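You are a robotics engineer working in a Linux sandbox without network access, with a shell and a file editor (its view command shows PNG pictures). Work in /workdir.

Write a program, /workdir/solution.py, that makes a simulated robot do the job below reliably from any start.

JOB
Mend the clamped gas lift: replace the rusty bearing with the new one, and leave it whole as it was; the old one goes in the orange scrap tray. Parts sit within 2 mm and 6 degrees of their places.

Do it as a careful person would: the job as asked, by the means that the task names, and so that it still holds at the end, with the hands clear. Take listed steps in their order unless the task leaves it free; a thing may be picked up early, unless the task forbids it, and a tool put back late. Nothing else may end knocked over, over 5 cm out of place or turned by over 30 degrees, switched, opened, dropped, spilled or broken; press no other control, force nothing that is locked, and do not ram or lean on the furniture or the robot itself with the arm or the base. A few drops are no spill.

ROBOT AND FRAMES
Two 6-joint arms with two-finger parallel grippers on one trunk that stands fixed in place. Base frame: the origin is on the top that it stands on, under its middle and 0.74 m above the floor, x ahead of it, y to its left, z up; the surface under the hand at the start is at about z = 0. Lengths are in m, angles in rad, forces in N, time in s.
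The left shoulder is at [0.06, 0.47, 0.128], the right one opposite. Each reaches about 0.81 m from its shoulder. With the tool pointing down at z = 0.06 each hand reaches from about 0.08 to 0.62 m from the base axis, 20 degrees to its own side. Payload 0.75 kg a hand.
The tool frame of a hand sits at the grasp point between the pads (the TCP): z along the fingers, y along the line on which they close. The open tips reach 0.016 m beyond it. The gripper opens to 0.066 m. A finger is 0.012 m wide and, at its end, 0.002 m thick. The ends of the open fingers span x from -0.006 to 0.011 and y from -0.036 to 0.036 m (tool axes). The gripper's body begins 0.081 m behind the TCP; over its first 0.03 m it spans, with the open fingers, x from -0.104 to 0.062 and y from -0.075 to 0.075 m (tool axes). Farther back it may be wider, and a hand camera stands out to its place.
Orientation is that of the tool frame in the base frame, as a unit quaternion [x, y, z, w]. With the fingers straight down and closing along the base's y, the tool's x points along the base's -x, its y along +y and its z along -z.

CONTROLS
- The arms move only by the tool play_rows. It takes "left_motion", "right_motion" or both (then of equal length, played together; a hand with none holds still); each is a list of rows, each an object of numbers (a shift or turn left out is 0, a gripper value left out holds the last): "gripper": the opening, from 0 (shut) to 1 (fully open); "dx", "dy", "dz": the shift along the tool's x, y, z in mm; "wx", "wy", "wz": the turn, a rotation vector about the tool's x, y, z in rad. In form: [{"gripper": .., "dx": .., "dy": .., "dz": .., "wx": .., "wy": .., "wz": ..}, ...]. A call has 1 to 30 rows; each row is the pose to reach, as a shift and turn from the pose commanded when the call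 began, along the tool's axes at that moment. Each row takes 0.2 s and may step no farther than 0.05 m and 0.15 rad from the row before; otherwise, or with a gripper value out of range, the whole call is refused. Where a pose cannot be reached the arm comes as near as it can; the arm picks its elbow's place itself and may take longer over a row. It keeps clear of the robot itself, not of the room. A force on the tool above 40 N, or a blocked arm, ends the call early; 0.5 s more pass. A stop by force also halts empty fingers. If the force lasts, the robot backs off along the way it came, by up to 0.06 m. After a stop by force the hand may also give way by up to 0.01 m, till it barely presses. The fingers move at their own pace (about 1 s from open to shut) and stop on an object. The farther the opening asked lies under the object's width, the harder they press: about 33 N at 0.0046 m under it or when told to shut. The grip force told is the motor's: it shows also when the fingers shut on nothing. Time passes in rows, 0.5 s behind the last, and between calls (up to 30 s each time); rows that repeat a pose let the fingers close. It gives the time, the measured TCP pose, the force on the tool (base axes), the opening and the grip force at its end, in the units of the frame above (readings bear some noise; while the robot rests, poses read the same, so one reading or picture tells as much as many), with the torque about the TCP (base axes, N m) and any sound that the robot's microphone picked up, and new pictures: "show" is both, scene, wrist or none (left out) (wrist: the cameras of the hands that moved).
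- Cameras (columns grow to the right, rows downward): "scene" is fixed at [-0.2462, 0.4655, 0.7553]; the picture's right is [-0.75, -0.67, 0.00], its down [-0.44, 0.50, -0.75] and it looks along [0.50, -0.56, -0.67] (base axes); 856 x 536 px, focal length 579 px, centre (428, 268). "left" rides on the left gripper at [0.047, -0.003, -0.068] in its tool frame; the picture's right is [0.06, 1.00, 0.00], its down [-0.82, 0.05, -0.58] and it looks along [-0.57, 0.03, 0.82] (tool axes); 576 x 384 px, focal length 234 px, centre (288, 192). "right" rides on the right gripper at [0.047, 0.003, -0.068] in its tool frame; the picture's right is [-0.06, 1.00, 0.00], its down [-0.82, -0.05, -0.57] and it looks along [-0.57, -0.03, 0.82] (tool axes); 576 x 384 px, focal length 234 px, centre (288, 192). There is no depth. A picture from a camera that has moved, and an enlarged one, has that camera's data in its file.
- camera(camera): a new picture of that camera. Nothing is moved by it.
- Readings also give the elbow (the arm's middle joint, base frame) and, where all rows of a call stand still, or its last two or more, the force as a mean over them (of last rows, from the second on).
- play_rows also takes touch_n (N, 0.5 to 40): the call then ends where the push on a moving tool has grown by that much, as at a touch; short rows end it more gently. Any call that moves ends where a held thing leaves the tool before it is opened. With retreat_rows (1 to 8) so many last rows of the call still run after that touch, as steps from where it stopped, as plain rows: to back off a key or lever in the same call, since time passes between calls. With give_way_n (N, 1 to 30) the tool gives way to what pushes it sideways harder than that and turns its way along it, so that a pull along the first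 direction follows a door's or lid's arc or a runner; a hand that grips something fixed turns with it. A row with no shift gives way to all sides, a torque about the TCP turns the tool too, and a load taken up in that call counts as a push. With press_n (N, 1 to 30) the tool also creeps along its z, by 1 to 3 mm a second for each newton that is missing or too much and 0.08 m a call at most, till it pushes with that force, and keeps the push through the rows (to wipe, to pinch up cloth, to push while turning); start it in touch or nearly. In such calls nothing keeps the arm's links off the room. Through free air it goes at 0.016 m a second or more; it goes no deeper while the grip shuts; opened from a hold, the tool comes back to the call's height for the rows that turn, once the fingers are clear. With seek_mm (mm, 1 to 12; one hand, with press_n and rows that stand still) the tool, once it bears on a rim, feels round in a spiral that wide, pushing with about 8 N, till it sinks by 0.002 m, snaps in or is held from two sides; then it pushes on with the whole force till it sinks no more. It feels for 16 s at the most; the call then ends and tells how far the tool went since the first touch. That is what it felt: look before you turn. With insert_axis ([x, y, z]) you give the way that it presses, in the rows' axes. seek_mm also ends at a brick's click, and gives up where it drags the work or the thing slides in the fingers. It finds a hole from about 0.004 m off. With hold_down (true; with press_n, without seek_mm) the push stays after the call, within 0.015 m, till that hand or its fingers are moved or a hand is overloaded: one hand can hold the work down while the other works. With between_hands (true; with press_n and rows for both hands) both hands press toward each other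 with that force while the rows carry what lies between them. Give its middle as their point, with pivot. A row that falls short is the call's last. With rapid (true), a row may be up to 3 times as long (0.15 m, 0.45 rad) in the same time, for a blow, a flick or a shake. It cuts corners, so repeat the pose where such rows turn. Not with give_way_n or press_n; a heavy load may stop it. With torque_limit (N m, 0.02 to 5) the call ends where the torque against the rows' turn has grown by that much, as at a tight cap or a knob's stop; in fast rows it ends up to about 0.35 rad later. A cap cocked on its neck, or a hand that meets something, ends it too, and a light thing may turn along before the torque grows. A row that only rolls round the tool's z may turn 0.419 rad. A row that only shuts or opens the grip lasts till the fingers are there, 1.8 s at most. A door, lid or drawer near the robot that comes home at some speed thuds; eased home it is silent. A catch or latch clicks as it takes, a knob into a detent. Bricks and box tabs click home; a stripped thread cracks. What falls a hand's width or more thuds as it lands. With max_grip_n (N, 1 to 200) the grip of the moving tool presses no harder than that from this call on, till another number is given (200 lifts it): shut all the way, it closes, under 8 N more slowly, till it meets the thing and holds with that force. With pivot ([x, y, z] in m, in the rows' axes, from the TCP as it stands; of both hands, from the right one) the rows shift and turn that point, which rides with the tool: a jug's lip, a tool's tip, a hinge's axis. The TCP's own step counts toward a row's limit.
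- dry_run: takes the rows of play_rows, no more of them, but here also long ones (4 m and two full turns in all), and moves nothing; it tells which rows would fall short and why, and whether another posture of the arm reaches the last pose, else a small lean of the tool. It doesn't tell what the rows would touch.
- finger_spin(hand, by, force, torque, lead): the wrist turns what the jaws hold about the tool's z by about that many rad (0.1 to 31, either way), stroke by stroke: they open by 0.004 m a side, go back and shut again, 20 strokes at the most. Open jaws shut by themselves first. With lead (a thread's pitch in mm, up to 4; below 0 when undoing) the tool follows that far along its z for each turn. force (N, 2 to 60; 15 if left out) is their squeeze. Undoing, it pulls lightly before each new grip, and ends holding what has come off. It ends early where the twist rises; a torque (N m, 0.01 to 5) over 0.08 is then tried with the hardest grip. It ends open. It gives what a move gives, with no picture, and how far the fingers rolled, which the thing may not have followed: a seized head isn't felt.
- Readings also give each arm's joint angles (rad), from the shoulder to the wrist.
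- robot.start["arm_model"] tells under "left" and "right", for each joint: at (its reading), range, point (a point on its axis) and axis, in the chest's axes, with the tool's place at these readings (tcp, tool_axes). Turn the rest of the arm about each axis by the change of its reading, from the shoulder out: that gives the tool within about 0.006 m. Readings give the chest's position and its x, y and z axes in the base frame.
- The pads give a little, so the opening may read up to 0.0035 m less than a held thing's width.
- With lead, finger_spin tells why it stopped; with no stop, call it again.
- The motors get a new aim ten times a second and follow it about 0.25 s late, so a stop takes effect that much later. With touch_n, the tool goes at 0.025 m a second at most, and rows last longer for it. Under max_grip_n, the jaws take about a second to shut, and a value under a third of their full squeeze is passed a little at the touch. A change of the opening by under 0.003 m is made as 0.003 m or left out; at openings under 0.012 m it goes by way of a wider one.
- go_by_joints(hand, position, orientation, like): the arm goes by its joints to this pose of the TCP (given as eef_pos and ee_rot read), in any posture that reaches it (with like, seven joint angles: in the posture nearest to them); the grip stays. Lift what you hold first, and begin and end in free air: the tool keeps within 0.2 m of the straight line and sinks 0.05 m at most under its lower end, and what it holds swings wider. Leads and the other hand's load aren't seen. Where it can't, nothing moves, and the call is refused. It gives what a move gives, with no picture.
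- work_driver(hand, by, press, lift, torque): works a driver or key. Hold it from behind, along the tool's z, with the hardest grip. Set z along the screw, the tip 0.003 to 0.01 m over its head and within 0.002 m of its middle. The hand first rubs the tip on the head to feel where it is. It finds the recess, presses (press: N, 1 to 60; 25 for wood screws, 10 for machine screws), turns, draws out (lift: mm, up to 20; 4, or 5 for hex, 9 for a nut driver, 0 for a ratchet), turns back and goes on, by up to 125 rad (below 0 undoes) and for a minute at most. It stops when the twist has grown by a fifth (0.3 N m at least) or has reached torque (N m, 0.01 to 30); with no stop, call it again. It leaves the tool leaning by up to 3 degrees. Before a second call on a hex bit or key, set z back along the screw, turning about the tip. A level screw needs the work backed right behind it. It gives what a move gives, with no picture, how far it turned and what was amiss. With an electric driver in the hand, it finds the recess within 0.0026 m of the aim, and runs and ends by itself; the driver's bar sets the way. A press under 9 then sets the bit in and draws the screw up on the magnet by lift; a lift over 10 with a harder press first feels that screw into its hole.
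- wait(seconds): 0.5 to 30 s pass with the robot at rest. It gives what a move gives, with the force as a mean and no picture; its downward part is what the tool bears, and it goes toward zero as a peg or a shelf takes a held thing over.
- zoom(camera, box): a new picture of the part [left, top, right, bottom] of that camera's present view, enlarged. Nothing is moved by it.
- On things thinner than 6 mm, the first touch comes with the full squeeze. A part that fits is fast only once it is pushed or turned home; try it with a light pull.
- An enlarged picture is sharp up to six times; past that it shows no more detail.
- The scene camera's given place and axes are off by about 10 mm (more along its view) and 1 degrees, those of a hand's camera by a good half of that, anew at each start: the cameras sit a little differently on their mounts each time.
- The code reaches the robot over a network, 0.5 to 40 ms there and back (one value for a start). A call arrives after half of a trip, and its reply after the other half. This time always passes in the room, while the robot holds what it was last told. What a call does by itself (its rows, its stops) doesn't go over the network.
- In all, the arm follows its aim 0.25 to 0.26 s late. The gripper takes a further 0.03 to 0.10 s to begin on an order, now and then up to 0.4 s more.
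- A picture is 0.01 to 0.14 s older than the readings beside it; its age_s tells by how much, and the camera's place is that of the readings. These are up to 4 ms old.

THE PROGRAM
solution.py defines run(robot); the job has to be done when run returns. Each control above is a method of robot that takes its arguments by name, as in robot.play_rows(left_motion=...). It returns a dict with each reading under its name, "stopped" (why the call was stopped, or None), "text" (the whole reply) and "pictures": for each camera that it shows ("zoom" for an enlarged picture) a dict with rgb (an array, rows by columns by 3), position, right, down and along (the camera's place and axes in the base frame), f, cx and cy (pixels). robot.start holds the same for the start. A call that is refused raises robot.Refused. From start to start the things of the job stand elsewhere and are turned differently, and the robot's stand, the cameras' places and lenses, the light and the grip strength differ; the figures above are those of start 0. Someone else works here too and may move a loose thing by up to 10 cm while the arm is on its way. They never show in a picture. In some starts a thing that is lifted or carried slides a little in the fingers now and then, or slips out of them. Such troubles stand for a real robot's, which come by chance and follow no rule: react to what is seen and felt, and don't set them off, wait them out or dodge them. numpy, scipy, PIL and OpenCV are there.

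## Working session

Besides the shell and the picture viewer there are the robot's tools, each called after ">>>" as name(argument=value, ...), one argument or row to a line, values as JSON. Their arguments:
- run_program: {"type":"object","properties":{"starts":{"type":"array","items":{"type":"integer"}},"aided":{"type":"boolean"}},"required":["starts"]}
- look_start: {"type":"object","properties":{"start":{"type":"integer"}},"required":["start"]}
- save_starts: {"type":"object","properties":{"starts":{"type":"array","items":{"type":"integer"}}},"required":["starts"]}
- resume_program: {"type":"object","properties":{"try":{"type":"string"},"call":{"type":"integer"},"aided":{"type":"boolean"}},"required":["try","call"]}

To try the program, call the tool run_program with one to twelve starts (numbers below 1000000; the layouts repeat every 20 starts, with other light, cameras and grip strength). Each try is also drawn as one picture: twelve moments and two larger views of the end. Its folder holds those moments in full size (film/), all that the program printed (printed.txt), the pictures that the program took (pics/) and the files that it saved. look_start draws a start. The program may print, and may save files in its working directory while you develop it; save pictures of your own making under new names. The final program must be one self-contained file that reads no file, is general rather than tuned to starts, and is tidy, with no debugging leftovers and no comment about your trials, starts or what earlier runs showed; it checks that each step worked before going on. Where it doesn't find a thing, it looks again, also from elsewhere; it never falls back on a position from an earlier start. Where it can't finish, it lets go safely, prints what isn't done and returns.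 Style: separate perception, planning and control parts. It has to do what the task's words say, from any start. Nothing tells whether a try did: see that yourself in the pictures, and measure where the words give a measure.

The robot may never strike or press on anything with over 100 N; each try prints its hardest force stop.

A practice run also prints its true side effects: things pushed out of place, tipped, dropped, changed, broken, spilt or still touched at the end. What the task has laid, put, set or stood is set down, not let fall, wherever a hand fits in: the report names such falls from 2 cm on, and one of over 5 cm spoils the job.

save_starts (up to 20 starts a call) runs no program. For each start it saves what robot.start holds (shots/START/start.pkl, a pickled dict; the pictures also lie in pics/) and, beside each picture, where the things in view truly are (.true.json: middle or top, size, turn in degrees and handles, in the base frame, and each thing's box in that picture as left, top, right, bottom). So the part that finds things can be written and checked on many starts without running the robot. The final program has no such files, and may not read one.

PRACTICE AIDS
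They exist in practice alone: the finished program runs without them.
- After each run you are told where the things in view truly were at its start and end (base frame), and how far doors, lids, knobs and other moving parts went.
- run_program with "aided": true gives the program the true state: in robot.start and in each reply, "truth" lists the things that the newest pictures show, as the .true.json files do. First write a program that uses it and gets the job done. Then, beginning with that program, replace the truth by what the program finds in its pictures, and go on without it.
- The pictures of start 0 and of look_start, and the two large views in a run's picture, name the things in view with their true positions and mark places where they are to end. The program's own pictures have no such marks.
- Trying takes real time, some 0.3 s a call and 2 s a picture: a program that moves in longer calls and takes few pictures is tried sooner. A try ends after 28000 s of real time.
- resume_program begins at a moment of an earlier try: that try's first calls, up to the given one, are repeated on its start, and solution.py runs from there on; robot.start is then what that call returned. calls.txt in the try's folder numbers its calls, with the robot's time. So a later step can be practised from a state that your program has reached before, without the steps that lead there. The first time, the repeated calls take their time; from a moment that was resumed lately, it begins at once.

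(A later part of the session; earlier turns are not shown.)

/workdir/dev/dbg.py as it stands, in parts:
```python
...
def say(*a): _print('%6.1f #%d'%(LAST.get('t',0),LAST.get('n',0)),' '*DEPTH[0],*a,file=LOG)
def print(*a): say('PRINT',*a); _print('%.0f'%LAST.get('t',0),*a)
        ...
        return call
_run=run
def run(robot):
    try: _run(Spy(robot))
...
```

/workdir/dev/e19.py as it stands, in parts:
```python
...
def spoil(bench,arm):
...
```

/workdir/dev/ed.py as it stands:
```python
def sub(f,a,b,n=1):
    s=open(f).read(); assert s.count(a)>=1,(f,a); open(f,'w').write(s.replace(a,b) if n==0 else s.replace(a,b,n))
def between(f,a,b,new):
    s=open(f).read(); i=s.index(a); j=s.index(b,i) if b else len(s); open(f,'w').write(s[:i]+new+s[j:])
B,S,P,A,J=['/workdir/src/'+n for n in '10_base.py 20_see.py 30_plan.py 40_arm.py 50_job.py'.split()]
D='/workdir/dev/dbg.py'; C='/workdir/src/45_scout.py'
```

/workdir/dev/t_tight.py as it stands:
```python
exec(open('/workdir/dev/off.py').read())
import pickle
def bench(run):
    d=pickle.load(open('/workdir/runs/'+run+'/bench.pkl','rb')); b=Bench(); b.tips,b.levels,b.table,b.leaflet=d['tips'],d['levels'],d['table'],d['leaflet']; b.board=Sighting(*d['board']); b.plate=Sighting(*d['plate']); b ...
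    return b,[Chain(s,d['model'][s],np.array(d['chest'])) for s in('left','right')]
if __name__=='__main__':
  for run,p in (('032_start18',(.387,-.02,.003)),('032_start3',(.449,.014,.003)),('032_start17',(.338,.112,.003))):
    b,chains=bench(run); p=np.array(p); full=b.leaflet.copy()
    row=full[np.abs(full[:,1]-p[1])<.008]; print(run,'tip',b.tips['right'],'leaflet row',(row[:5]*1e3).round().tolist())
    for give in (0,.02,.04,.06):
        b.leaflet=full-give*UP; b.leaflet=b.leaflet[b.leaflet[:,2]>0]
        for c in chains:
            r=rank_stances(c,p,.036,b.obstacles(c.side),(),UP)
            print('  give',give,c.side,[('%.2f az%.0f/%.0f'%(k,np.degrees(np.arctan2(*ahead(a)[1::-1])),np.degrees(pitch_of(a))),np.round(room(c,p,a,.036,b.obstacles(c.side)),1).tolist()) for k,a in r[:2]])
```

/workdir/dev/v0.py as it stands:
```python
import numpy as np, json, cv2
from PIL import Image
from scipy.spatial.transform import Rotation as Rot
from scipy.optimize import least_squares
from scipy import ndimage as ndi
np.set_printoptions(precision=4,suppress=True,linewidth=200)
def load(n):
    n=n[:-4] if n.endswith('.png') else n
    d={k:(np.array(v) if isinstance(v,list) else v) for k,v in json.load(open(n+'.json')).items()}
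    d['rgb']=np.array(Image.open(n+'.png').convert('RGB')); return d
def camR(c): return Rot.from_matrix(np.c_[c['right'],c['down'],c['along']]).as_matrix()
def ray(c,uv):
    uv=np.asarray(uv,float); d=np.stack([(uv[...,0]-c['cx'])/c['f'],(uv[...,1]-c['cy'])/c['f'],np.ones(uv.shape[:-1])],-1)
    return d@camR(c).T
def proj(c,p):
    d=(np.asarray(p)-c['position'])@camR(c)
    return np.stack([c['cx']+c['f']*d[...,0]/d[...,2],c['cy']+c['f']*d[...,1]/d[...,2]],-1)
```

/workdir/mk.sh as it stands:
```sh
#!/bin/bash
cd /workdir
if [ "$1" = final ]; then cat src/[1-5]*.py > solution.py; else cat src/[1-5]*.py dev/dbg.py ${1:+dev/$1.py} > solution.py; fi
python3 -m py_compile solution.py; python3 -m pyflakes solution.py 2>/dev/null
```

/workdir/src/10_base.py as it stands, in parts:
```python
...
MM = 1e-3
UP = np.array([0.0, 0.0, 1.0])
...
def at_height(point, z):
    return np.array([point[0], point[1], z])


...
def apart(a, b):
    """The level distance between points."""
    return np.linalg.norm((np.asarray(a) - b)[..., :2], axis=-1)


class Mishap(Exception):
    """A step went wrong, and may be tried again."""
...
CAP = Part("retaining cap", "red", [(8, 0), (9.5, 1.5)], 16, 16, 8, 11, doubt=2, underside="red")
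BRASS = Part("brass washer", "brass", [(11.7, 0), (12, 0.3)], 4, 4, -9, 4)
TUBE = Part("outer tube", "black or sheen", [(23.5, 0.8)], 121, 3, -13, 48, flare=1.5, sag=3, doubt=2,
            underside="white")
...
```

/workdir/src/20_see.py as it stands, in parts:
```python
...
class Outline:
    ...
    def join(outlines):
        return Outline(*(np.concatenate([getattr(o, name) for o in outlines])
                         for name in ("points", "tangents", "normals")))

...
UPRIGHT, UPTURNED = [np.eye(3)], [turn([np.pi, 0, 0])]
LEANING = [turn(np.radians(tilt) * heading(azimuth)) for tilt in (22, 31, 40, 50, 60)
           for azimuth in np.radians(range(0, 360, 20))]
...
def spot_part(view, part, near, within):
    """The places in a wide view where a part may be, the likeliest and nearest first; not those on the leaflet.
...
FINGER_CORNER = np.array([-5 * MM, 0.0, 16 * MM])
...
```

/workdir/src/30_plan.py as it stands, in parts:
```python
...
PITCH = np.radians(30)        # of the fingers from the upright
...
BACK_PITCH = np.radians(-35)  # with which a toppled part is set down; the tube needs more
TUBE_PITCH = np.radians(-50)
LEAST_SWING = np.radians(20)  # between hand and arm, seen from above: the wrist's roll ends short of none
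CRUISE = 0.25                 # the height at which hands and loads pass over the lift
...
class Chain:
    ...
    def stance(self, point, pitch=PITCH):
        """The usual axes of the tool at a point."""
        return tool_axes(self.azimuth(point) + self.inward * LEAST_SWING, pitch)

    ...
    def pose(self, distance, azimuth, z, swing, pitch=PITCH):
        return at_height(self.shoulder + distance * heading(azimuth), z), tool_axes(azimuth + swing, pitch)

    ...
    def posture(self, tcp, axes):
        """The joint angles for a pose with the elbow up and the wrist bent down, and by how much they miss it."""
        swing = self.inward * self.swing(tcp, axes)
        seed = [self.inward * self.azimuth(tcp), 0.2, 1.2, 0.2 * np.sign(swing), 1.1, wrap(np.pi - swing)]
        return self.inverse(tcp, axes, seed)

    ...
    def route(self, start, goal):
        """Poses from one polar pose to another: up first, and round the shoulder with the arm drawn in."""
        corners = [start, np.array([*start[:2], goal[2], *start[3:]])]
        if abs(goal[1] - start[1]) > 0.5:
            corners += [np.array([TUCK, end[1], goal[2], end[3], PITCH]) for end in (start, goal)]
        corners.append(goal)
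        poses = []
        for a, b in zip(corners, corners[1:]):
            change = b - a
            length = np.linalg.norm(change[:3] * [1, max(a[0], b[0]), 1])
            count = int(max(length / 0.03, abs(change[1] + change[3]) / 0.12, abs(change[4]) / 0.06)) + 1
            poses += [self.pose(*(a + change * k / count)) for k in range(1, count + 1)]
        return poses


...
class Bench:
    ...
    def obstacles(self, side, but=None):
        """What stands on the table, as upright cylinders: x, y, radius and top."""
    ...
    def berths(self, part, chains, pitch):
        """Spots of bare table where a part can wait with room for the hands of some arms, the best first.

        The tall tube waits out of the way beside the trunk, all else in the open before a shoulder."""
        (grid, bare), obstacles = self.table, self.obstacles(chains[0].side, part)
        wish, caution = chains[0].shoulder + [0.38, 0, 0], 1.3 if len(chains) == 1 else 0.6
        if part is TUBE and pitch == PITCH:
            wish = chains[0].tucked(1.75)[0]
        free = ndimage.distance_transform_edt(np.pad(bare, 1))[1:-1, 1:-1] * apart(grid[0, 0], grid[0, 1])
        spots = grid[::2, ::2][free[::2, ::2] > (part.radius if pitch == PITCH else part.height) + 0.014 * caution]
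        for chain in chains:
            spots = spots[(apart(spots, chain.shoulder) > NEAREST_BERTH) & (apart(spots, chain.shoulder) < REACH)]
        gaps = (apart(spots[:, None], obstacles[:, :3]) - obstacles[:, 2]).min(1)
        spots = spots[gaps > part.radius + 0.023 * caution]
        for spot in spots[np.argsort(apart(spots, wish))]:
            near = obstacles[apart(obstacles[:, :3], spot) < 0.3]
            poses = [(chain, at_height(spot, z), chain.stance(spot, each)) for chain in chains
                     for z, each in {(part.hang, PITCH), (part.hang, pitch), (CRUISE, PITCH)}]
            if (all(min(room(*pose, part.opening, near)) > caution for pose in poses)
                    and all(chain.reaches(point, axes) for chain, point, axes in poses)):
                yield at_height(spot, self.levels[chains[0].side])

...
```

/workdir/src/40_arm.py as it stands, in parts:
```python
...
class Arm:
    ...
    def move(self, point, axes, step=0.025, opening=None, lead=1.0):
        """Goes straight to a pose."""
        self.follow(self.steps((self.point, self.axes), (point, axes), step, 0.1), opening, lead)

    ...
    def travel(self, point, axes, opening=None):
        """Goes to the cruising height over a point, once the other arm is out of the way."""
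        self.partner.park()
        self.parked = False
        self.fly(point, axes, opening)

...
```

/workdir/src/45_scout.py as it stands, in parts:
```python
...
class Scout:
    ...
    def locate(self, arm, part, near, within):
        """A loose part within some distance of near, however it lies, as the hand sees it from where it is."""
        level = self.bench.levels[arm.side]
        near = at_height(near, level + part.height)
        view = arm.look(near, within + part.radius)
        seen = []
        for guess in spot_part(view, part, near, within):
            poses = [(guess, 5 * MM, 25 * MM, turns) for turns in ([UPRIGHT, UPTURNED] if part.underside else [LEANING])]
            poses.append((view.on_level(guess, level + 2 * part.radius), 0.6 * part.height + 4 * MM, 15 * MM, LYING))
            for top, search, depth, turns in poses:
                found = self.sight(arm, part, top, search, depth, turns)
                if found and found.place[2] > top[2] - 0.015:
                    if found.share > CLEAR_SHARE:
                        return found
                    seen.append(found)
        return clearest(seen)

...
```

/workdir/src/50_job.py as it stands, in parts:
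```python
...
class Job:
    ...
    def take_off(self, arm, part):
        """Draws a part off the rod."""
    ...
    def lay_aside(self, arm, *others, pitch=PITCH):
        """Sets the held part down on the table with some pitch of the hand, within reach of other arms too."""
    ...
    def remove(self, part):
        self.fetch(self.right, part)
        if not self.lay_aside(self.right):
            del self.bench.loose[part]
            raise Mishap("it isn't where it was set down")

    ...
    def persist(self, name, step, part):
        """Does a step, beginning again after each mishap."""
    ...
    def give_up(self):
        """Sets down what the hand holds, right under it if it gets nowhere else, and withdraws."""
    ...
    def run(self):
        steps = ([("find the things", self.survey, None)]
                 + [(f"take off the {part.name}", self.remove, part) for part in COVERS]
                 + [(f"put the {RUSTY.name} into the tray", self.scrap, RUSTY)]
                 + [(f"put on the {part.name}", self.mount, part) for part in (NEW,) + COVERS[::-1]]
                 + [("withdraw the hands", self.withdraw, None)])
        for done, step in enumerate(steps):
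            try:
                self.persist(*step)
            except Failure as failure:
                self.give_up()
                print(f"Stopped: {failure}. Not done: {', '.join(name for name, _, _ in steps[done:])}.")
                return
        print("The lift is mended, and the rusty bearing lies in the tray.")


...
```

```bash
cd /workdir; cat dev/off.py | head -20; cat > dev/t_env.py <<'E'
exec(open('/workdir/dev/t_tight.py').read().split("if __name__")[0])
b,chains=bench('036_start64'); c=chains[1]
print(c.limits)
for pitch in (-35,-50):
  print(pitch)
  for z in (0.0,.03,.06,.09,.11,.13):
    print(z,[ (lambda a,m:'%.2f'%a[4] if m<1e-4 else ' -- ')(*c.posture(c.pose(d,0,z,c.inward*LEAST_SWING,np.radians(pitch))[0]-c.pose(d,0,z,c.inward*LEAST_SWING,np.radians(pitch))[1]@FINGER_CORNER,c.pose(d,0,z,c.inward*LEAST_SWING,np.radians(pitch))[1])) for d in np.arange(.22,.52,.03)])
E
python3 dev/t_env.py; cat dev/e15.py
```

```text
import glob,time,sys
for f in sorted(glob.glob('/workdir/src/[1-3]*.py')): exec(open(f).read())
from v0 import load
from PIL import Image
np.set_printoptions(precision=2,suppress=True,linewidth=200)
def V(pat):
    f=sorted(glob.glob('/workdir/runs/'+pat+'*.png'))[0]; d=load(f); v=View(d,np.float32(d['gains']) if 'gains' in d else None); v.point=d.get('point'); v.name=f; return v
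def list_rings(v,guess,r0,r1,search=3e-3):
    out=[]; step=.12e-3; grid=level_grid(guess,r1+search+1e-3,step); field=edge_field(v,grid,step); near=apart(grid,guess)<search
    for r in np.arange(r0,r1,step):
        o=Outline.circle(r,160); s=edge_scores(field,o.points,o.normals,step)*near; out.append((r,grid[np.unravel_index(s.argmax(),s.shape)],s.max()))
    for k in range(1,len(out)-1):
        if out[k][2]>max(out[k-1][2],out[k+1][2],.45):
            r,seen,sc=out[k]; p,_,sh=fit_outline(v,Outline.circle(r),seen,np.eye(3),(.25e-3,.2e-3),(1e-3,1e-3,3e-3),1e-6); d=v.position[2]-p[2]
            print('   r/d %.5f r@z %.2f'%(r/d,1e3*r/d*(v.position[2]-guess[2])),(v.position+(p-v.position)*(v.position[2]-guess[2])/d)*1e3,'%.2f %.2f'%(sc,sh))
[[-3.05  3.05]
 [-1.82  1.22]
 [ 0.03  3.11]
 [-3.05  3.05]
 [-1.83  2.2 ]
 [-3.05  3.05]]
-35
0.0 ['1.33', '1.38', '1.43', '1.49', '1.56', '1.63', '1.72', '1.82', '1.96', ' -- ', ' -- ']
0.03 ['1.42', '1.47', '1.51', '1.57', '1.63', '1.70', '1.79', '1.89', '2.03', ' -- ', ' -- ']
0.06 ['1.52', '1.56', '1.60', '1.65', '1.71', '1.78', '1.86', '1.96', '2.11', ' -- ', ' -- ']
0.09 ['1.62', '1.65', '1.69', '1.73', '1.79', '1.86', '1.94', '2.04', ' -- ', ' -- ', ' -- ']
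0.11 ['1.68', '1.71', '1.75', '1.79', '1.85', '1.91', '1.99', '2.10', ' -- ', ' -- ', ' -- ']
0.13 ['1.75', '1.77', '1.81', '1.85', '1.90', '1.97', '2.05', '2.16', ' -- ', ' -- ', ' -- ']
-50
0.0 ['1.55', '1.62', '1.68', '1.76', '1.84', '1.93', '2.04', ' -- ', ' -- ', ' -- ', ' -- ']
0.03 ['1.63', '1.69', '1.75', '1.82', '1.90', '1.99', '2.10', ' -- ', ' -- ', ' -- ', ' -- ']
0.06 ['1.72', '1.77', '1.83', '1.89', '1.97', '2.05', '2.16', ' -- ', ' -- ', ' -- ', ' -- ']
0.09 ['1.81', '1.85', '1.91', '1.97', '2.04', '2.12', ' -- ', ' -- ', ' -- ', ' -- ', ' -- ']
0.11 ['1.86', '1.91', '1.96', '2.02', '2.09', '2.17', ' -- ', ' -- ', ' -- ', ' -- ', ' -- ']
0.13 ['1.93', '1.97', '2.01', '2.07', '2.14', ' -- ', ' -- ', ' -- ', ' -- ', ' -- ', ' -- ']


def _run(robot):
    job=Job(robot); job.persist('survey',job.survey,None); R,L=job.right,job.left
    def attempt(part,spoil):
        try:
            spoil(part); say('SPOILED'); t=LAST['t']
            job.persist('take off '+part.name[:4],job.remove,part); print('ok',part.name,round(LAST['t']-t))
        except Mishap as m: print('SETUP',part.name,m)
        except Failure as f: job.give_up(); print('FAIL',part.name,f)
    attempt(CAP,lambda p:(job.take_off(R,p),setattr(R,'hang',.027),job.lay_aside(R,pitch=TUBE_PITCH)))
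    attempt(BRASS,lambda p:(job.take_off(L,p),job.lay_aside(L)))
    attempt(TUBE,lambda p:(job.take_off(R,p),job.lay_aside(R,pitch=BACK_PITCH)))
```

```bash
cd /workdir; cp -r src old/src_v7; python3 - <<'E'
import sys; sys.path.insert(0,'/workdir/dev')
from ed import *
sub(P,"""        corners = [start, np.array([*start[:2], goal[2], *start[3:]])]
""","""        corners = [start, np.array([*start[:2], goal[2], start[3], max(start[4], PITCH)])]
""")
sub(P,"""                     for z, each in {(part.hang, PITCH), (part.hang, pitch), (CRUISE, PITCH)}]
""","""                     for z, each in {(part.hang, PITCH), (part.hang, pitch), (part.hang + 0.04, pitch), (CRUISE, PITCH)}]
""")
E
awk 'length>120{print FILENAME": "FNR": "length}' src/*.py
cat > dev/e21.py <<'E'


def _run(robot):
    job=Job(robot); job.persist('survey',job.survey,None); R,L=job.right,job.left
    def attempt(part,spoil):
        try:
            spoil(part); say('SPOILED'); t=LAST['t']
        except Mishap as m: print('SETUP',part.name,m); t=LAST['t']
        try:
            def step(p):
                if R.load: raise Mishap('still held')
                job.remove(p)
            job.persist('take off '+part.name[:4],step,part); print('ok',part.name,round(LAST['t']-t))
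        except Failure as f: job.give_up(); print('FAIL',part.name,f)
    attempt(CAP,lambda p:(job.take_off(R,p),setattr(R,'hang',.027),job.lay_aside(R,pitch=TUBE_PITCH)))
    def stuck(p):
        job.take_off(R,p); spot=R.chain.pose(.44,0,0,0)[0]; R.travel(spot,R.chain.stance(spot)); R.move(spot+.07*UP,R.chain.stance(spot)); R.move(spot+.06*UP,R.chain.stance(spot,np.radians(-55)))
    attempt(BRASS,stuck)
    attempt(TUBE,lambda p:(job.take_off(R,p),job.lay_aside(R,pitch=BACK_PITCH)))
E
./mk.sh e21
```

```text
src/30_plan.py: 260: 121
src/45_scout.py: 189: 121
```

>>> run_program(
  starts=[64,78,5],
  aided=true,
)

```text
start 64: the program ran to its end; ended at 803 s after 523 calls; force stops 0; side effects: none; picture: runs/037_start64/film.png
truly, at the start (base frame, m): new bearing middle [0.255, -0.21, 0.022], turned -90.0 degrees; outer tube middle [0.3, -0.05, 0.133], turned -90.0 degrees; brass washer middle [0.3, -0.05, 0.196], turned -90.0 degrees; retaining cap middle [0.3, -0.05, 0.207], turned -90.0 degrees; orange scrap tray top [0.184, 0.046, 0.004], turned -64.0 degrees; leaflet middle [0.571, 0.02, 0.133], turned -80.0 degrees; orange scrap tray middle [0.184, 0.046, 0.014], turned -64.0 degrees
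truly, at the end (base frame, m): rubber bumper middle [0.3, -0.05, 0.135], turned -90.0 degrees; thrust washer middle [0.3, -0.05, 0.171], turned -95.0 degrees; thrust washer middle [0.3, -0.05, 0.181], turned -95.0 degrees; cushion ring middle [0.3, -0.05, 0.187], turned -95.0 degrees; outer tube middle [0.019, -0.174, 0.061], turned -53.0 degrees; brass washer middle [0.416, -0.432, 0.002], turned -150.0 degrees; retaining cap middle [0.448, -0.471, 0.008], turned -145.0 degrees; rusty bearing middle [0.3, -0.05, 0.176], turned -95.0 degrees; orange scrap tray top [0.184, 0.046, 0.004], turned -64.0 degrees; orange scrap tray middle [0.184, 0.046, 0.014], turned -64.0 degrees
342 ok retaining cap 234
383 SETUP brass washer right hand out of reach, approached as far as the arm can
383 Trying to take off bras: still held
456 ok brass washer 73
803 ok outer tube 269
803 END cpu 47

start 78: the program ran to its end; ended at 797 s after 508 calls; force stops 0; side effects: none; picture: runs/037_start78/film.png
truly, at the start (base frame, m): new bearing middle [0.255, -0.181, 0.01], turned -82.0 degrees; outer tube middle [0.3, 0.0, 0.133], turned -90.0 degrees; brass washer middle [0.3, 0.0, 0.196], turned -90.0 degrees; retaining cap middle [0.3, 0.0, 0.207], turned -90.0 degrees; orange scrap tray top [0.176, 0.133, 0.004], turned -81.0 degrees
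truly, at the end (base frame, m): rubber bumper middle [0.3, 0.0, 0.135], turned -90.0 degrees; thrust washer middle [0.3, 0.0, 0.171], turned -93.0 degrees; new bearing middle [0.255, -0.181, 0.01], turned -82.0 degrees; thrust washer middle [0.3, 0.0, 0.181], turned -95.0 degrees; cushion ring middle [0.3, 0.0, 0.187], turned -97.0 degrees; outer tube middle [0.008, -0.162, 0.061], turned -67.0 degrees; brass washer middle [0.399, -0.475, 0.002], turned -141.0 degrees; retaining cap middle [0.449, -0.474, 0.008], turned -145.0 degrees; orange scrap tray top [0.176, 0.133, 0.004], turned -81.0 degrees; orange scrap tray middle [0.176, 0.133, 0.014], turned -81.0 degrees
332 ok retaining cap 223
376 SETUP brass washer right hand out of reach, approached as far as the arm can
376 Trying to take off bras: still held
450 ok brass washer 74
797 ok outer tube 266
797 END cpu 47

start 5: the program ran to its end; ended at 862 s after 552 calls; force stops 0; side effects: none; picture: runs/037_start5/film.png
truly, at the start (base frame, m): new bearing middle [0.29, -0.227, 0.01], turned -79.0 degrees; outer tube middle [0.3, -0.05, 0.133], turned -90.0 degrees; brass washer middle [0.3, -0.05, 0.196], turned -90.0 degrees; retaining cap middle [0.3, -0.05, 0.207], turned -90.0 degrees; orange scrap tray top [0.198, 0.138, 0.004], turned -59.0 degrees; leaflet middle [0.522, -0.037, 0.133], turned -73.0 degrees
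truly, at the end (base frame, m): rubber bumper middle [0.3, -0.05, 0.135], turned -90.0 degrees; thrust washer middle [0.3, -0.05, 0.171], turned -93.0 degrees; new bearing middle [0.29, -0.227, 0.01], turned -79.0 degrees; thrust washer middle [0.3, -0.05, 0.181], turned -95.0 degrees; cushion ring middle [0.3, -0.05, 0.187], turned -95.0 degrees; outer tube middle [0.007, -0.164, 0.061], turned -73.0 degrees; brass washer middle [0.414, -0.425, 0.002], turned -148.0 degrees; retaining cap middle [0.443, -0.467, 0.008], turned -139.0 degrees; rusty bearing middle [0.3, -0.05, 0.176], turned -95.0 degrees; orange scrap tray top [0.198, 0.138, 0.004], turned -59.0 degrees; orange scrap tray middle [0.198, 0.138, 0.014], turned -59.0 degrees
346 ok retaining cap 237
386 SETUP brass washer right hand out of reach, approached as far as the arm can
386 Trying to take off bras: still held
462 ok brass washer 76
862 ok outer tube 314
862 END cpu 47
```

```bash
cd /workdir; grep -l Traceback runs/0[23]*/log.txt; cat > dev/unused.py <<'E'
import ast,re,glob
src=''.join(open(f).read() for f in sorted(glob.glob('/workdir/src/[1-5]*.py')))
t=ast.parse(src); names=set()
for n in ast.walk(t):
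    if isinstance(n,(ast.FunctionDef,ast.ClassDef)): names.add(n.name)
    if isinstance(n,ast.Name) and isinstance(n.ctx,ast.Store): names.add(n.id)
    if isinstance(n,ast.Attribute) and isinstance(n.ctx,ast.Store): names.add(n.attr)
    if isinstance(n,ast.alias): names.add(n.asname or n.name)
for n in sorted(names):
    if len(re.findall(r'\b'+re.escape(n)+r'\b',src))<2: print('once',n)
for f in ast.walk(t):
    if isinstance(f,ast.FunctionDef):
        loads={n.id for n in ast.walk(f) if isinstance(n,ast.Name) and isinstance(n.ctx,ast.Load)}
        st={n.id for n in ast.walk(f) if isinstance(n,ast.Name) and isinstance(n.ctx,ast.Store)}|{a.arg for a in f.args.args}
        for n in st-loads-{'_','self'}: print('unused in',f.name,n)
        if f.end_lineno-f.lineno>24: print('long',f.name,f.end_lineno-f.lineno)
E
python3 dev/unused.py; for p in red orange rust brass wood green steel black sheen white paper table; do echo -n "$p:$(cat src/*.py | grep -c "\"[a-z ]*$p[a-z ]*\"") "; done
```

```text
runs/020_start2/log.txt
runs/020_start4/log.txt
runs/020_start7/log.txt
runs/020_start9/log.txt
runs/021_start11/log.txt
runs/021_start5/log.txt
runs/021_start6/log.txt
runs/021_start8/log.txt
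runs/021_start9/log.txt
runs/022_start0/log.txt
runs/022_start14/log.txt
runs/022_start15/log.txt
runs/036_start64/log.txt
runs/036_start78/log.txt
red:2 orange:3 rust:3 brass:2 wood:2 green:2 steel:2 black:3 sheen:2 white:3 paper:2 table:3 
```

```bash
cd /workdir; for f in runs/02[012]_*/log.txt runs/036*/log.txt; do grep -A40 Traceback $f | grep -m1 "^[A-Za-z.]*\(Error\|Mishap\|Failure\|error\)" | cut -c1-120; done | sort | uniq -c
```

```text
(no output)
```

```bash
cd /workdir; for f in runs/02[012]_*/log.txt runs/036*/log.txt; do grep -h "PRINT EXC" -A6 $f | tail -n +2 | grep -v "^ \|^$" | tail -1 | cut -c1-120; done | sort | uniq -c; grep -A12 Traceback runs/021_start5/log.txt | tail -8 | cut -c1-200
```

```text
      2 <run_path>.Failure: the cushion ring can't be handled
      1 <run_path>.Failure: the left hand can't measure the lift
      2 <run_path>.Failure: the new bearing can't be handled
      2 <run_path>.Failure: the rusty bearing can't be handled
      1 <run_path>.Failure: the thrust washer can't be handled
      1 <run_path>.Mishap: it has slipped out of the fingers
      1 <run_path>.Mishap: it isn't where it should be
      2 <run_path>.Mishap: right hand out of reach, approached as far as the arm can
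      1 <run_path>.Mishap: the fingers missed it
      1 ValueError: operands could not be broadcast together with shapes (309,309) (305,305) 
    Job(robot).run()
    ~~~~~~~~~~~~~~^^
  File "solution.py", line 1197, in run
    self.measure_lift(left, RUSTY, self.tips[right])
    ~~~~~~~~~~~~~~~~~^^^^^^^^^^^^^^^^^^^^^^^^^^^^^^^
  File "solution.py", line 1237, in w
    try: r=fn(*a,**k)
           ~~^^^^^^^^
```

```bash
cd /workdir; python3 - <<'E'
import sys; sys.path.insert(0,'/workdir/dev')
from ed import *
sub(P,"""        for spot in spots[np.argsort(apart(spots, wish))]:
            near = obstacles[apart(obstacles[:, :3], spot) < 0.3]
            poses = [(chain, at_height(spot, z), chain.stance(spot, each)) for chain in chains
                     for z, each in {(part.hang, PITCH), (part.hang, pitch), (part.hang + 0.04, pitch), (CRUISE, PITCH)}]
""","""        stages = {(CRUISE, PITCH), (part.hang + 0.04, pitch), (part.hang, pitch), (part.hang, PITCH)}
        for spot in spots[np.argsort(apart(spots, wish))]:
            near = obstacles[apart(obstacles[:, :3], spot) < 0.3]
            poses = [(chain, at_height(spot, z), chain.stance(spot, each)) for chain in chains for z, each in stages]
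""")
sub(C,"""        seen = []
        for guess in spot_part(view, part, near, within):
            poses = [(guess, 5 * MM, 25 * MM, turns) for turns in ([UPRIGHT, UPTURNED] if part.underside else [LEANING])]
""","""        seen, face_up = [], [UPRIGHT, UPTURNED] if part.underside else [LEANING]
        for guess in spot_part(view, part, near, within):
            poses = [(guess, 5 * MM, 25 * MM, turns) for turns in face_up]
""")
sub(J,"""            except Failure as failure:
                self.give_up()
""","""            except Exception as failure:  # whatever the reason, the hand has to let go safely
                self.give_up()
""")
E
awk 'length>120{print FILENAME": "FNR": "length}' src/*.py
python3 - <<'E'
s=open('/workdir/dev/dbg.py').read()
if 'give_up_trace' not in s:
    s=s.replace("_run=run\n","_gu=Job.give_up\ndef give_up_trace(s): say(traceback.format_exc()); _gu(s)\nJob.give_up=give_up_trace\n_run=run\n")
    open('/workdir/dev/dbg.py','w').write(s)
E
./mk.sh
```

```text
(no output)
```

>>> run_program(
  starts=[100,101,102,103,104,105,106,107,108,109,110,111],
  aided=true,
)

```text
start 100: the program ran to its end; ended at 887 s after 582 calls; force stops 0; side effects: none; picture: runs/038_start100/film.png
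truly, at the start (base frame, m): new bearing middle [0.23, -0.131, 0.01], turned -106.0 degrees; outer tube middle [0.25, 0.05, 0.133], turned -90.0 degrees; brass washer middle [0.25, 0.05, 0.196], turned -90.0 degrees; retaining cap middle [0.25, 0.05, 0.207], turned -90.0 degrees; orange scrap tray top [0.119, 0.151, 0.004], turned -100.0 degrees
truly, at the end (base frame, m): outer tube middle [0.25, 0.051, 0.133], turned -90.0 degrees; brass washer middle [0.25, 0.05, 0.196], turned -89.0 degrees; retaining cap middle [0.25, 0.05, 0.207], turned -90.0 degrees; rusty bearing middle [0.115, 0.146, 0.008], turned -103.0 degrees; orange scrap tray top [0.118, 0.149, 0.004], turned -100.0 degrees
480 Trying to put on the thrust washer: it isn't where it should be
508 Trying to put on the thrust washer: it doesn't sit squarely in the fingers
887 The lift is mended, and the rusty bearing lies in the tray.
887 END cpu 28

start 101: the program ran to its end; ended at 741 s after 493 calls; force stops 0; side effects: none; picture: runs/038_start101/film.png
truly, at the start (base frame, m): new bearing middle [0.284, -0.262, 0.01], turned -87.0 degrees; outer tube middle [0.3, -0.1, 0.133], turned -90.0 degrees; brass washer middle [0.3, -0.1, 0.196], turned -90.0 degrees; retaining cap middle [0.3, -0.1, 0.207], turned -90.0 degrees; orange scrap tray top [0.225, 0.099, 0.004], turned -59.0 degrees; leaflet middle [0.552, -0.043, 0.133], turned -72.0 degrees
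truly, at the end (base frame, m): outer tube middle [0.3, -0.101, 0.133], turned -102.0 degrees; brass washer middle [0.3, -0.1, 0.196], turned -80.0 degrees; retaining cap middle [0.3, -0.1, 0.207], turned -104.0 degrees; rusty bearing middle [0.227, 0.094, 0.008], turned -85.0 degrees; orange scrap tray top [0.228, 0.094, 0.004], turned -59.0 degrees
741 The lift is mended, and the rusty bearing lies in the tray.
741 END cpu 24

start 102: the program ran to its end; ended at 761 s after 508 calls; force stops 0; side effects: none; picture: runs/038_start102/film.png
truly, at the start (base frame, m): new bearing middle [0.205, -0.21, 0.022], turned -90.0 degrees; outer tube middle [0.25, -0.05, 0.133], turned -90.0 degrees; brass washer middle [0.25, -0.05, 0.196], turned -90.0 degrees; retaining cap middle [0.25, -0.05, 0.207], turned -90.0 degrees; orange scrap tray top [0.203, 0.181, 0.004], turned -62.0 degrees; leaflet middle [0.477, -0.002, 0.133], turned -98.0 degrees
truly, at the end (base frame, m): outer tube middle [0.25, -0.049, 0.133], turned -95.0 degrees; brass washer middle [0.25, -0.05, 0.196], turned -92.0 degrees; retaining cap middle [0.25, -0.05, 0.207], turned -96.0 degrees; rusty bearing middle [0.199, 0.171, 0.008], turned -90.0 degrees; orange scrap tray top [0.204, 0.177, 0.004], turned -62.0 degrees; orange scrap tray middle [0.204, 0.177, 0.014], turned -62.0 degrees
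762 The lift is mended, and the rusty bearing lies in the tray.
762 END cpu 25

start 103: the program ran to its end; ended at 841 s after 544 calls; force stops 0; side effects: none; picture: runs/038_start103/film.png
truly, at the start (base frame, m): new bearing middle [0.287, -0.206, 0.015], turned -99.0 degrees; outer tube middle [0.3, 0.0, 0.133], turned -90.0 degrees; brass washer middle [0.3, 0.0, 0.196], turned -90.0 degrees; retaining cap middle [0.3, 0.0, 0.207], turned -90.0 degrees; orange scrap tray top [0.316, 0.17, 0.004], turned -65.0 degrees; orange scrap tray middle [0.316, 0.17, 0.014], turned -65.0 degrees
truly, at the end (base frame, m): outer tube middle [0.301, 0.0, 0.133], turned -94.0 degrees; brass washer middle [0.3, 0.0, 0.196], turned -91.0 degrees; retaining cap middle [0.3, 0.0, 0.207], turned -95.0 degrees; rusty bearing middle [0.321, 0.168, 0.008], turned -66.0 degrees; orange scrap tray top [0.318, 0.168, 0.004], turned -65.0 degrees; orange scrap tray middle [0.318, 0.168, 0.014], turned -65.0 degrees
407 Trying to put on the new bearing: the fingers missed it
841 The lift is mended, and the rusty bearing lies in the tray.
841 END cpu 41

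start 104: the program ran to its end; ended at 740 s after 485 calls; force stops 0; side effects: none; picture: runs/038_start104/film.png
truly, at the start (base frame, m): new bearing middle [0.255, -0.21, 0.022], turned -90.0 degrees; outer tube middle [0.3, -0.05, 0.133], turned -90.0 degrees; brass washer middle [0.3, -0.05, 0.196], turned -90.0 degrees; retaining cap middle [0.3, -0.05, 0.207], turned -90.0 degrees; orange scrap tray top [0.184, 0.046, 0.004], turned -64.0 degrees
truly, at the end (base frame, m): outer tube middle [0.301, -0.05, 0.133], turned -91.0 degrees; brass washer middle [0.3, -0.05, 0.196], turned -77.0 degrees; retaining cap middle [0.3, -0.05, 0.207], turned -98.0 degrees; rusty bearing middle [0.182, 0.039, 0.008], turned -94.0 degrees; orange scrap tray top [0.185, 0.044, 0.004], turned -64.0 degrees
740 The lift is mended, and the rusty bearing lies in the tray.
740 END cpu 24

start 105: the program ran to its end; ended at 756 s after 499 calls; force stops 0; side effects: none; picture: runs/038_start105/film.png
truly, at the start (base frame, m): new bearing middle [0.29, -0.227, 0.01], turned -79.0 degrees; outer tube middle [0.3, -0.05, 0.133], turned -90.0 degrees; brass washer middle [0.3, -0.05, 0.196], turned -90.0 degrees; retaining cap middle [0.3, -0.05, 0.207], turned -90.0 degrees; orange scrap tray top [0.198, 0.138, 0.004], turned -59.0 degrees; leaflet middle [0.522, -0.037, 0.133], turned -73.0 degrees
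truly, at the end (base frame, m): outer tube middle [0.3, -0.05, 0.133], turned -96.0 degrees; brass washer middle [0.3, -0.05, 0.196], turned -74.0 degrees; retaining cap middle [0.3, -0.05, 0.207], turned -97.0 degrees; rusty bearing middle [0.199, 0.134, 0.008], turned -86.0 degrees; orange scrap tray top [0.199, 0.136, 0.004], turned -59.0 degrees
756 The lift is mended, and the rusty bearing lies in the tray.
756 END cpu 25

start 106: the program ran to its end; ended at 791 s after 521 calls; force stops 0; side effects: none; picture: runs/038_start106/film.png
truly, at the start (base frame, m): new bearing middle [0.283, -0.155, 0.01], turned -91.0 degrees; outer tube middle [0.3, 0.0, 0.133], turned -90.0 degrees; brass washer middle [0.3, 0.0, 0.196], turned -90.0 degrees; retaining cap middle [0.3, 0.0, 0.207], turned -90.0 degrees; orange scrap tray top [0.285, 0.257, 0.004], turned -117.0 degrees; orange scrap tray middle [0.285, 0.257, 0.014], turned -117.0 degrees
truly, at the end (base frame, m): outer tube middle [0.3, 0.0, 0.133], turned -96.0 degrees; brass washer middle [0.3, 0.0, 0.196], turned -74.0 degrees; retaining cap middle [0.3, 0.0, 0.207], turned -96.0 degrees; rusty bearing middle [0.288, 0.249, 0.008], turned -62.0 degrees; orange scrap tray top [0.287, 0.256, 0.004], turned -117.0 degrees; orange scrap tray middle [0.287, 0.256, 0.014], turned -117.0 degrees; leaflet middle [0.55, 0.12, 0.133], turned -102.0 degrees
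441 Trying to put on the thrust washer: it isn't where it should be
791 The lift is mended, and the rusty bearing lies in the tray.
791 END cpu 26

start 107: the program ran to its end; ended at 757 s after 498 calls; force stops 0; side effects: none; picture: runs/038_start107/film.png
truly, at the start (base frame, m): new bearing middle [0.229, -0.306, 0.01], turned -103.0 degrees; outer tube middle [0.25, -0.1, 0.133], turned -90.0 degrees; brass washer middle [0.25, -0.1, 0.196], turned -90.0 degrees; retaining cap middle [0.25, -0.1, 0.207], turned -90.0 degrees; orange scrap tray top [0.203, 0.033, 0.004], turned -97.0 degrees
truly, at the end (base frame, m): outer tube middle [0.25, -0.099, 0.133], turned -96.0 degrees; brass washer middle [0.25, -0.1, 0.196], turned -74.0 degrees; retaining cap middle [0.25, -0.1, 0.207], turned -97.0 degrees; rusty bearing middle [0.204, 0.028, 0.008], turned -91.0 degrees; orange scrap tray top [0.204, 0.031, 0.004], turned -97.0 degrees
224 Trying to take off the cushion ring: the washer clings to it
757 The lift is mended, and the rusty bearing lies in the tray.
757 END cpu 25

start 108: the program ran to its end; ended at 750 s after 508 calls; force stops 0; side effects: none; picture: runs/038_start108/film.png
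truly, at the start (base frame, m): new bearing middle [0.228, -0.312, 0.01], turned -87.0 degrees; outer tube middle [0.25, -0.1, 0.133], turned -90.0 degrees; brass washer middle [0.25, -0.1, 0.196], turned -90.0 degrees; retaining cap middle [0.25, -0.1, 0.207], turned -90.0 degrees; orange scrap tray top [0.279, 0.156, 0.004], turned -102.0 degrees; leaflet middle [0.5, -0.134, 0.133], turned -81.0 degrees
truly, at the end (base frame, m): outer tube middle [0.25, -0.099, 0.133], turned -98.0 degrees; brass washer middle [0.25, -0.1, 0.196], turned -100.0 degrees; retaining cap middle [0.25, -0.1, 0.207], turned -96.0 degrees; rusty bearing middle [0.28, 0.152, 0.008], turned -79.0 degrees; orange scrap tray top [0.277, 0.156, 0.004], turned -102.0 degrees; leaflet middle [0.5, -0.134, 0.133], turned -81.0 degrees; orange scrap tray middle [0.277, 0.156, 0.014], turned -102.0 degrees
750 The lift is mended, and the rusty bearing lies in the tray.
750 END cpu 24

start 109: the program ran to its end; ended at 784 s after 531 calls; force stops 0; side effects: none; picture: runs/038_start109/film.png
truly, at the start (base frame, m): new bearing middle [0.207, -0.285, 0.01], turned -85.0 degrees; outer tube middle [0.25, -0.1, 0.133], turned -90.0 degrees; brass washer middle [0.25, -0.1, 0.196], turned -90.0 degrees; retaining cap middle [0.25, -0.1, 0.207], turned -90.0 degrees; orange scrap tray top [0.202, 0.073, 0.004], turned -118.0 degrees; leaflet middle [0.427, -0.147, 0.133], turned -88.0 degrees
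truly, at the end (base frame, m): outer tube middle [0.251, -0.1, 0.133], turned -91.0 degrees; brass washer middle [0.25, -0.1, 0.196], turned -77.0 degrees; retaining cap middle [0.25, -0.1, 0.207], turned -98.0 degrees; rusty bearing middle [0.205, 0.067, 0.008], turned -88.0 degrees; orange scrap tray top [0.203, 0.071, 0.004], turned -118.0 degrees; leaflet middle [0.427, -0.147, 0.133], turned -88.0 degrees
637 Trying to put on the brass washer: it has slipped out of the fingers
784 The lift is mended, and the rusty bearing lies in the tray.
784 END cpu 26

start 110: the program ran to its end; ended at 835 s after 552 calls; force stops 0; side effects: none; picture: runs/038_start110/film.png
truly, at the start (base frame, m): new bearing middle [0.273, -0.175, 0.01], turned -72.0 degrees; outer tube middle [0.3, 0.0, 0.133], turned -90.0 degrees; brass washer middle [0.3, 0.0, 0.196], turned -90.0 degrees; retaining cap middle [0.3, 0.0, 0.207], turned -90.0 degrees; orange scrap tray top [0.271, 0.154, 0.004], turned -123.0 degrees; orange scrap tray middle [0.271, 0.154, 0.014], turned -123.0 degrees
truly, at the end (base frame, m): outer tube middle [0.3, 0.001, 0.133], turned -96.0 degrees; brass washer middle [0.3, 0.0, 0.196], turned -74.0 degrees; retaining cap middle [0.3, 0.0, 0.207], turned -99.0 degrees; rusty bearing middle [0.273, 0.149, 0.008], turned -80.0 degrees; orange scrap tray top [0.273, 0.152, 0.004], turned -123.0 degrees; orange scrap tray middle [0.273, 0.152, 0.014], turned -123.0 degrees
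594 Trying to put on the outer tube: it doesn't sit squarely in the fingers
835 The lift is mended, and the rusty bearing lies in the tray.
835 END cpu 28

start 111: the program ran to its end; ended at 793 s after 526 calls; force stops 0; side effects: none; picture: runs/038_start111/film.png
truly, at the start (base frame, m): new bearing middle [0.284, -0.3, 0.01], turned -84.0 degrees; outer tube middle [0.3, -0.1, 0.133], turned -90.0 degrees; brass washer middle [0.3, -0.1, 0.196], turned -90.0 degrees; retaining cap middle [0.3, -0.1, 0.207], turned -90.0 degrees; orange scrap tray top [0.158, 0.138, 0.004], turned -105.0 degrees; leaflet middle [0.546, -0.022, 0.133], turned -90.0 degrees
truly, at the end (base frame, m): outer tube middle [0.3, -0.099, 0.133], turned -97.0 degrees; brass washer middle [0.3, -0.1, 0.196], turned -82.0 degrees; retaining cap middle [0.3, -0.1, 0.207], turned -99.0 degrees; rusty bearing middle [0.156, 0.133, 0.008], turned -96.0 degrees; orange scrap tray top [0.156, 0.135, 0.004], turned -104.0 degrees
223 Trying to take off the cushion ring: the washer clings to it
524 Trying to put on the cushion ring: it isn't where it should be
793 The lift is mended, and the rusty bearing lies in the tray.
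793 END cpu 27
```

```bash
cd /workdir; cat dev/lg.sh; dev/lg.sh 038_start100 478 530 200 | grep -v "pic \|seated" | head -50
```

```text
#!/bin/bash
# lg.sh run t0 t1
awk -v a=$2 -v b=$3 '$1+0>=a && $1+0<=b' /workdir/runs/$1/log.txt | grep -v "T leaflet\|T orange\|T rubber" | sed 's/  */ /g' | cut -c1-${4:-210}
 478.0 #315 T thrust washer [0.25, 0.05, 0.171] tilt 2
 478.0 #315 T thrust washer [0.25, 0.051, 0.204] tilt 30
 479.1 #316 HOVER right thrust washer [254.3 41.3 176.5] az89/30 0.006
 480.3 #317 settle 1 [[0.8 1.3 0.6] [0.5 1.1 -0.7 F-1]] bias [ 1.7 -1. 0.1]
 480.3 #318 find_part thrust washer [254.3 41.3 176.5] 0.008 0.006 -> None
 480.3 #318 PRINT Trying to put on the thrust washer: it isn't where it should be
 480.3 #318 RECOVER thrust washer
 482.5 #320 LOOK_ON_ROD right thrust washer
 485.6 #323 find_part thrust washer [254.3 41.3 190. ] 0.008 0.015 -> <[255.4 41.5 185.8] tilt 0.0 sh 0.73>
 485.6 #323 MOUNT thrust washer
 485.6 #323 FETCH right thrust washer
 485.6 #323 TAKE_OFF right thrust washer
 487.4 #324 HOVER right thrust washer [254.3 41.3 185.8] az89/30 0.006
 488.7 #325 settle 1 [[1.8 0.2 -49.8] [1.1 -1.1 2.7 F2]] bias [ 0.4 -0.4 1.4]
 488.7 #326 find_part thrust washer [254.3 41.3 185.8] 0.008 0.006 -> <[252.7 40.8 189.6] tilt 0.0 sh 0.67>
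 488.7 #326 hover -> <[252.7 40.8 189.6] tilt 0.0 sh 0.67>
 493.5 #329 sink True [[0.3 0.4 1.1 F-3] [0.1 0.4 -0.7 F-3] [0.7 -0.7 -0.5 F-2]] off [-0.7 0.7 0.5] at [252.1 40.6 187.5] F [-1.6, -3.9, -2.4]
 502.7 #337 settle 8 [[0.7 -0.7 -2.5] [-0.3 -1.6 -2.1 F2] [0.1 -0.4 1.1 F2] [-0.1 -0.9 -0.9 F4] [0.7 0.7 2.6 F0] [0.7 0.7 2.3 F0] [0.6 0.4 1.5 F-2] [1.0 1.1 1.2 F-2] [0.4 -0.0 -0.4 F-4]] bias [ 1.6 -0
 504.2 #338 T thrust washer [0.25, 0.051, 0.204] tilt 29
 504.2 #338 grip 27.7 32.0 at [254.3 39.2 185.8]
 506.6 #339 T thrust washer [0.249, 0.051, 0.232] tilt 29
 506.6 #340 find_part thrust washer [253.1 39.7 218.4] 0.009 0.005 -> <[253.1 41.8 224.5] tilt 0.0 sh 0.74>
 506.6 #340 check_grip right -> [ 7.4 -0.5 -8. ]
 506.6 #340 THREAD right
 508.2 #341 T thrust washer [0.25, 0.053, 0.271] tilt 29
 508.2 #342 T thrust washer [0.25, 0.05, 0.171] tilt 2
 508.2 #342 find_part thrust washer [253.5 41.6 257.1] 0.009 0.005 -> None
 508.2 #342 PRINT Trying to put on the thrust washer: it doesn't sit squarely in the fingers
 508.2 #342 RECOVER thrust washer
 508.2 #342 LAY_ASIDE right
 514.8 #344 T thrust washer [0.481, -0.427, 0.263] tilt 30
 514.8 #344 SET_DOWN right [ 480. -430. -4.6] az25/30 az25/30
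 517.9 #345 T thrust washer [0.483, -0.431, 0.025] tilt 30
 517.9 #345 settle 1 [[2.5 -0.9 -237.5] [0.1 0.8 -0.6 F-1]] bias [ 0. 0.3 -0.2]
 519.4 #346 T thrust washer [0.25, 0.05, 0.171] tilt 2
 519.4 #346 T thrust washer [0.483, -0.429, 0.019] tilt 30
 520.8 #347 T thrust washer [0.483, -0.43, 0.016] tilt 30
 522.1 #348 T thrust washer [0.25, 0.05, 0.171] tilt 2
 522.1 #348 T thrust washer [0.483, -0.429, 0.012] tilt 30
 523.5 #349 T thrust washer [0.484, -0.429, 0.012] tilt 30
 525.3 #350 T thrust washer [0.25, 0.05, 0.171] tilt 2
 525.3 #350 T thrust washer [0.485, -0.429, 0.011] tilt 29
 527.4 #351 T thrust washer [0.486, -0.429, 0.011] tilt 29
 527.4 #351 sink False [[-0.0 -0.7 1.6 F-0] [-0.2 -0.3 1.2 F-0] [-0.3 -0.8 1.9 F-1] [-1.9 -1.2 -1.2 F2] [-2.4 -1.1 -4.4 F6] [-3.9 -1.5 -7.9 F13]] off [ 3.9 1.5 27.5] at [ 483.9 -428.5 -2.1] F [-8.7, -
 528.6 #352 T thrust washer [0.25, 0.05, 0.171] tilt 2
 528.6 #352 T thrust washer [0.485, -0.431, 0.002] tilt 0
```

```bash
cd /workdir; dev/lg.sh 038_start103 372 440 230 | grep -v "seated" | head -60
```

```text
 378.6 #251 pic 60 at [ 281.7 -201.1 87. ]
 378.6 #251 find_part new bearing [ 283. -203.5 26. ] 0.030 0.020 -> <[ 278.3 -189.8 20.3] tilt 22.5 sh 0.94>
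 378.6 #251 HOVER right new bearing [ 278.3 -189.8 20.3] az-15/30 0.008
 386.8 #252 settle 1 [[-3.5 11.3 -51.7] [0.4 0.5 -0.9 F0]] bias [-1.4 1.6 0.8]
 386.8 #253 pic 61 at [ 277.4 -189.9 36.3]
 386.8 #253 find_part new bearing [ 278.3 -189.8 20.3] 0.008 0.008 -> <[ 275.9 -190.4 18.8] tilt 23.0 sh 0.86>
 386.8 #253 hover -> <[ 275.9 -190.4 18.8] tilt 23.0 sh 0.86>
 401.9 #259 sink True [[0.6 -1.4 0.0 F-2] [0.8 -0.1 -0.4 F0] [0.6 -1.3 -0.8 F1] [0.9 -0.4 -0.6 F-0] [-0.1 -0.8 -0.5 F-2] [-0.3 -1.1 -0.2 F-2]] off [0.3 1.1 0.2] at [ 275.3 -189.1 17. ] F [-0.5, -0.5, -1.6]
 403.0 #260 settle 1 [[-0.3 -1.1 -2.2] [0.1 -0.5 -0.1 F-1]] bias [-0.4 -0.2 0.7]
 404.7 #261 T new bearing [0.288, -0.222, 0.01] tilt 0
 404.7 #261 grip 0.0 18.0 at [ 274.5 -189.2 15.9]
 407.4 #263 PRINT Trying to put on the new bearing: the fingers missed it
 407.4 #263 RECOVER new bearing
 407.4 #263 MOUNT new bearing
 407.4 #263 FETCH right new bearing
 407.4 #263 SEARCH right new bearing
 407.4 #263 LOOK_OVER right new bearing [ 283. -203.5 26. ]
 417.3 #266 LOCATE right new bearing [ 283. -203.5 26. ] 0.250
 417.3 #267 pic 62 at [ 282.9 -203.2 247.5]
 417.3 #267 spot_part -> [[281.6, -218.6, 7.4]]
 417.3 #268 pic 63 at [ 282.9 -203.3 247.5]
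 417.3 #268 find_part new bearing [ 281.6 -218.6 7.4] 0.005 0.025 -> <[ 282.4 -218.8 15.3] tilt 0.0 sh 1.00>
 417.3 #268 locate -> <[ 282.4 -218.8 15.3] tilt 0.0 sh 1.00>
 417.3 #268 look_over -> <[ 282.4 -218.8 15.3] tilt 0.0 sh 1.00>
 417.3 #268 search -> <[ 282.4 -218.8 15.3] tilt 0.0 sh 1.00>
 417.3 #268 PICK_UP right new bearing <[ 282.4 -218.8 15.3] tilt 0.0 sh 1.00>
 417.3 #269 best_stance right [ 282.4 -218.8 11.3] 0.035 [ 0. -0. 1000.] -> 0.152 az28/30
 417.3 #269 best_stance left [ 282.4 -218.8 11.3] 0.035 [ 0. -0. 1000.] -> inf None
 428.6 #274 pic 64 at [ 280.1 -220.4 75.7]
 428.6 #274 find_part new bearing [ 282.4 -218.8 15.3] 0.030 0.020 -> <[ 277.8 -209.6 16.2] tilt 0.0 sh 1.00>
 428.6 #274 HOVER right new bearing [ 277.8 -209.6 16.2] az28/30 0.008
 430.0 #275 settle 1 [[-2.3 10.9 -44.5] [0.1 -0.8 0.1 F-1]] bias [ 0.1 -0.3 0. ]
 430.0 #276 pic 65 at [ 276.9 -208.5 31.2]
 430.0 #276 find_part new bearing [ 277.8 -209.6 16.2] 0.008 0.008 -> <[ 275.2 -209.5 14.4] tilt 0.0 sh 1.00>
 430.0 #276 hover -> <[ 275.2 -209.5 14.4] tilt 0.0 sh 1.00>
 438.9 #282 sink True [[-0.2 0.6 0.3 F0] [-0.3 0.3 0.3 F1] [-0.5 -0.5 0.9 F-1] [-0.6 -0.1 0.9 F0] [0.6 -1.0 0.3 F-0] [0.7 -0.4 1.1 F-1]] off [-0.7 0.4 -1.1] at [ 273.6 -209.5 11.3] F [-0.4, 0.1, -1.0]
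 440.0 #283 settle 1 [[0.7 -0.4 -0.9] [-0.6 -0.4 0.6 F-1]] bias [-0.1 -0.8 0. ]
```

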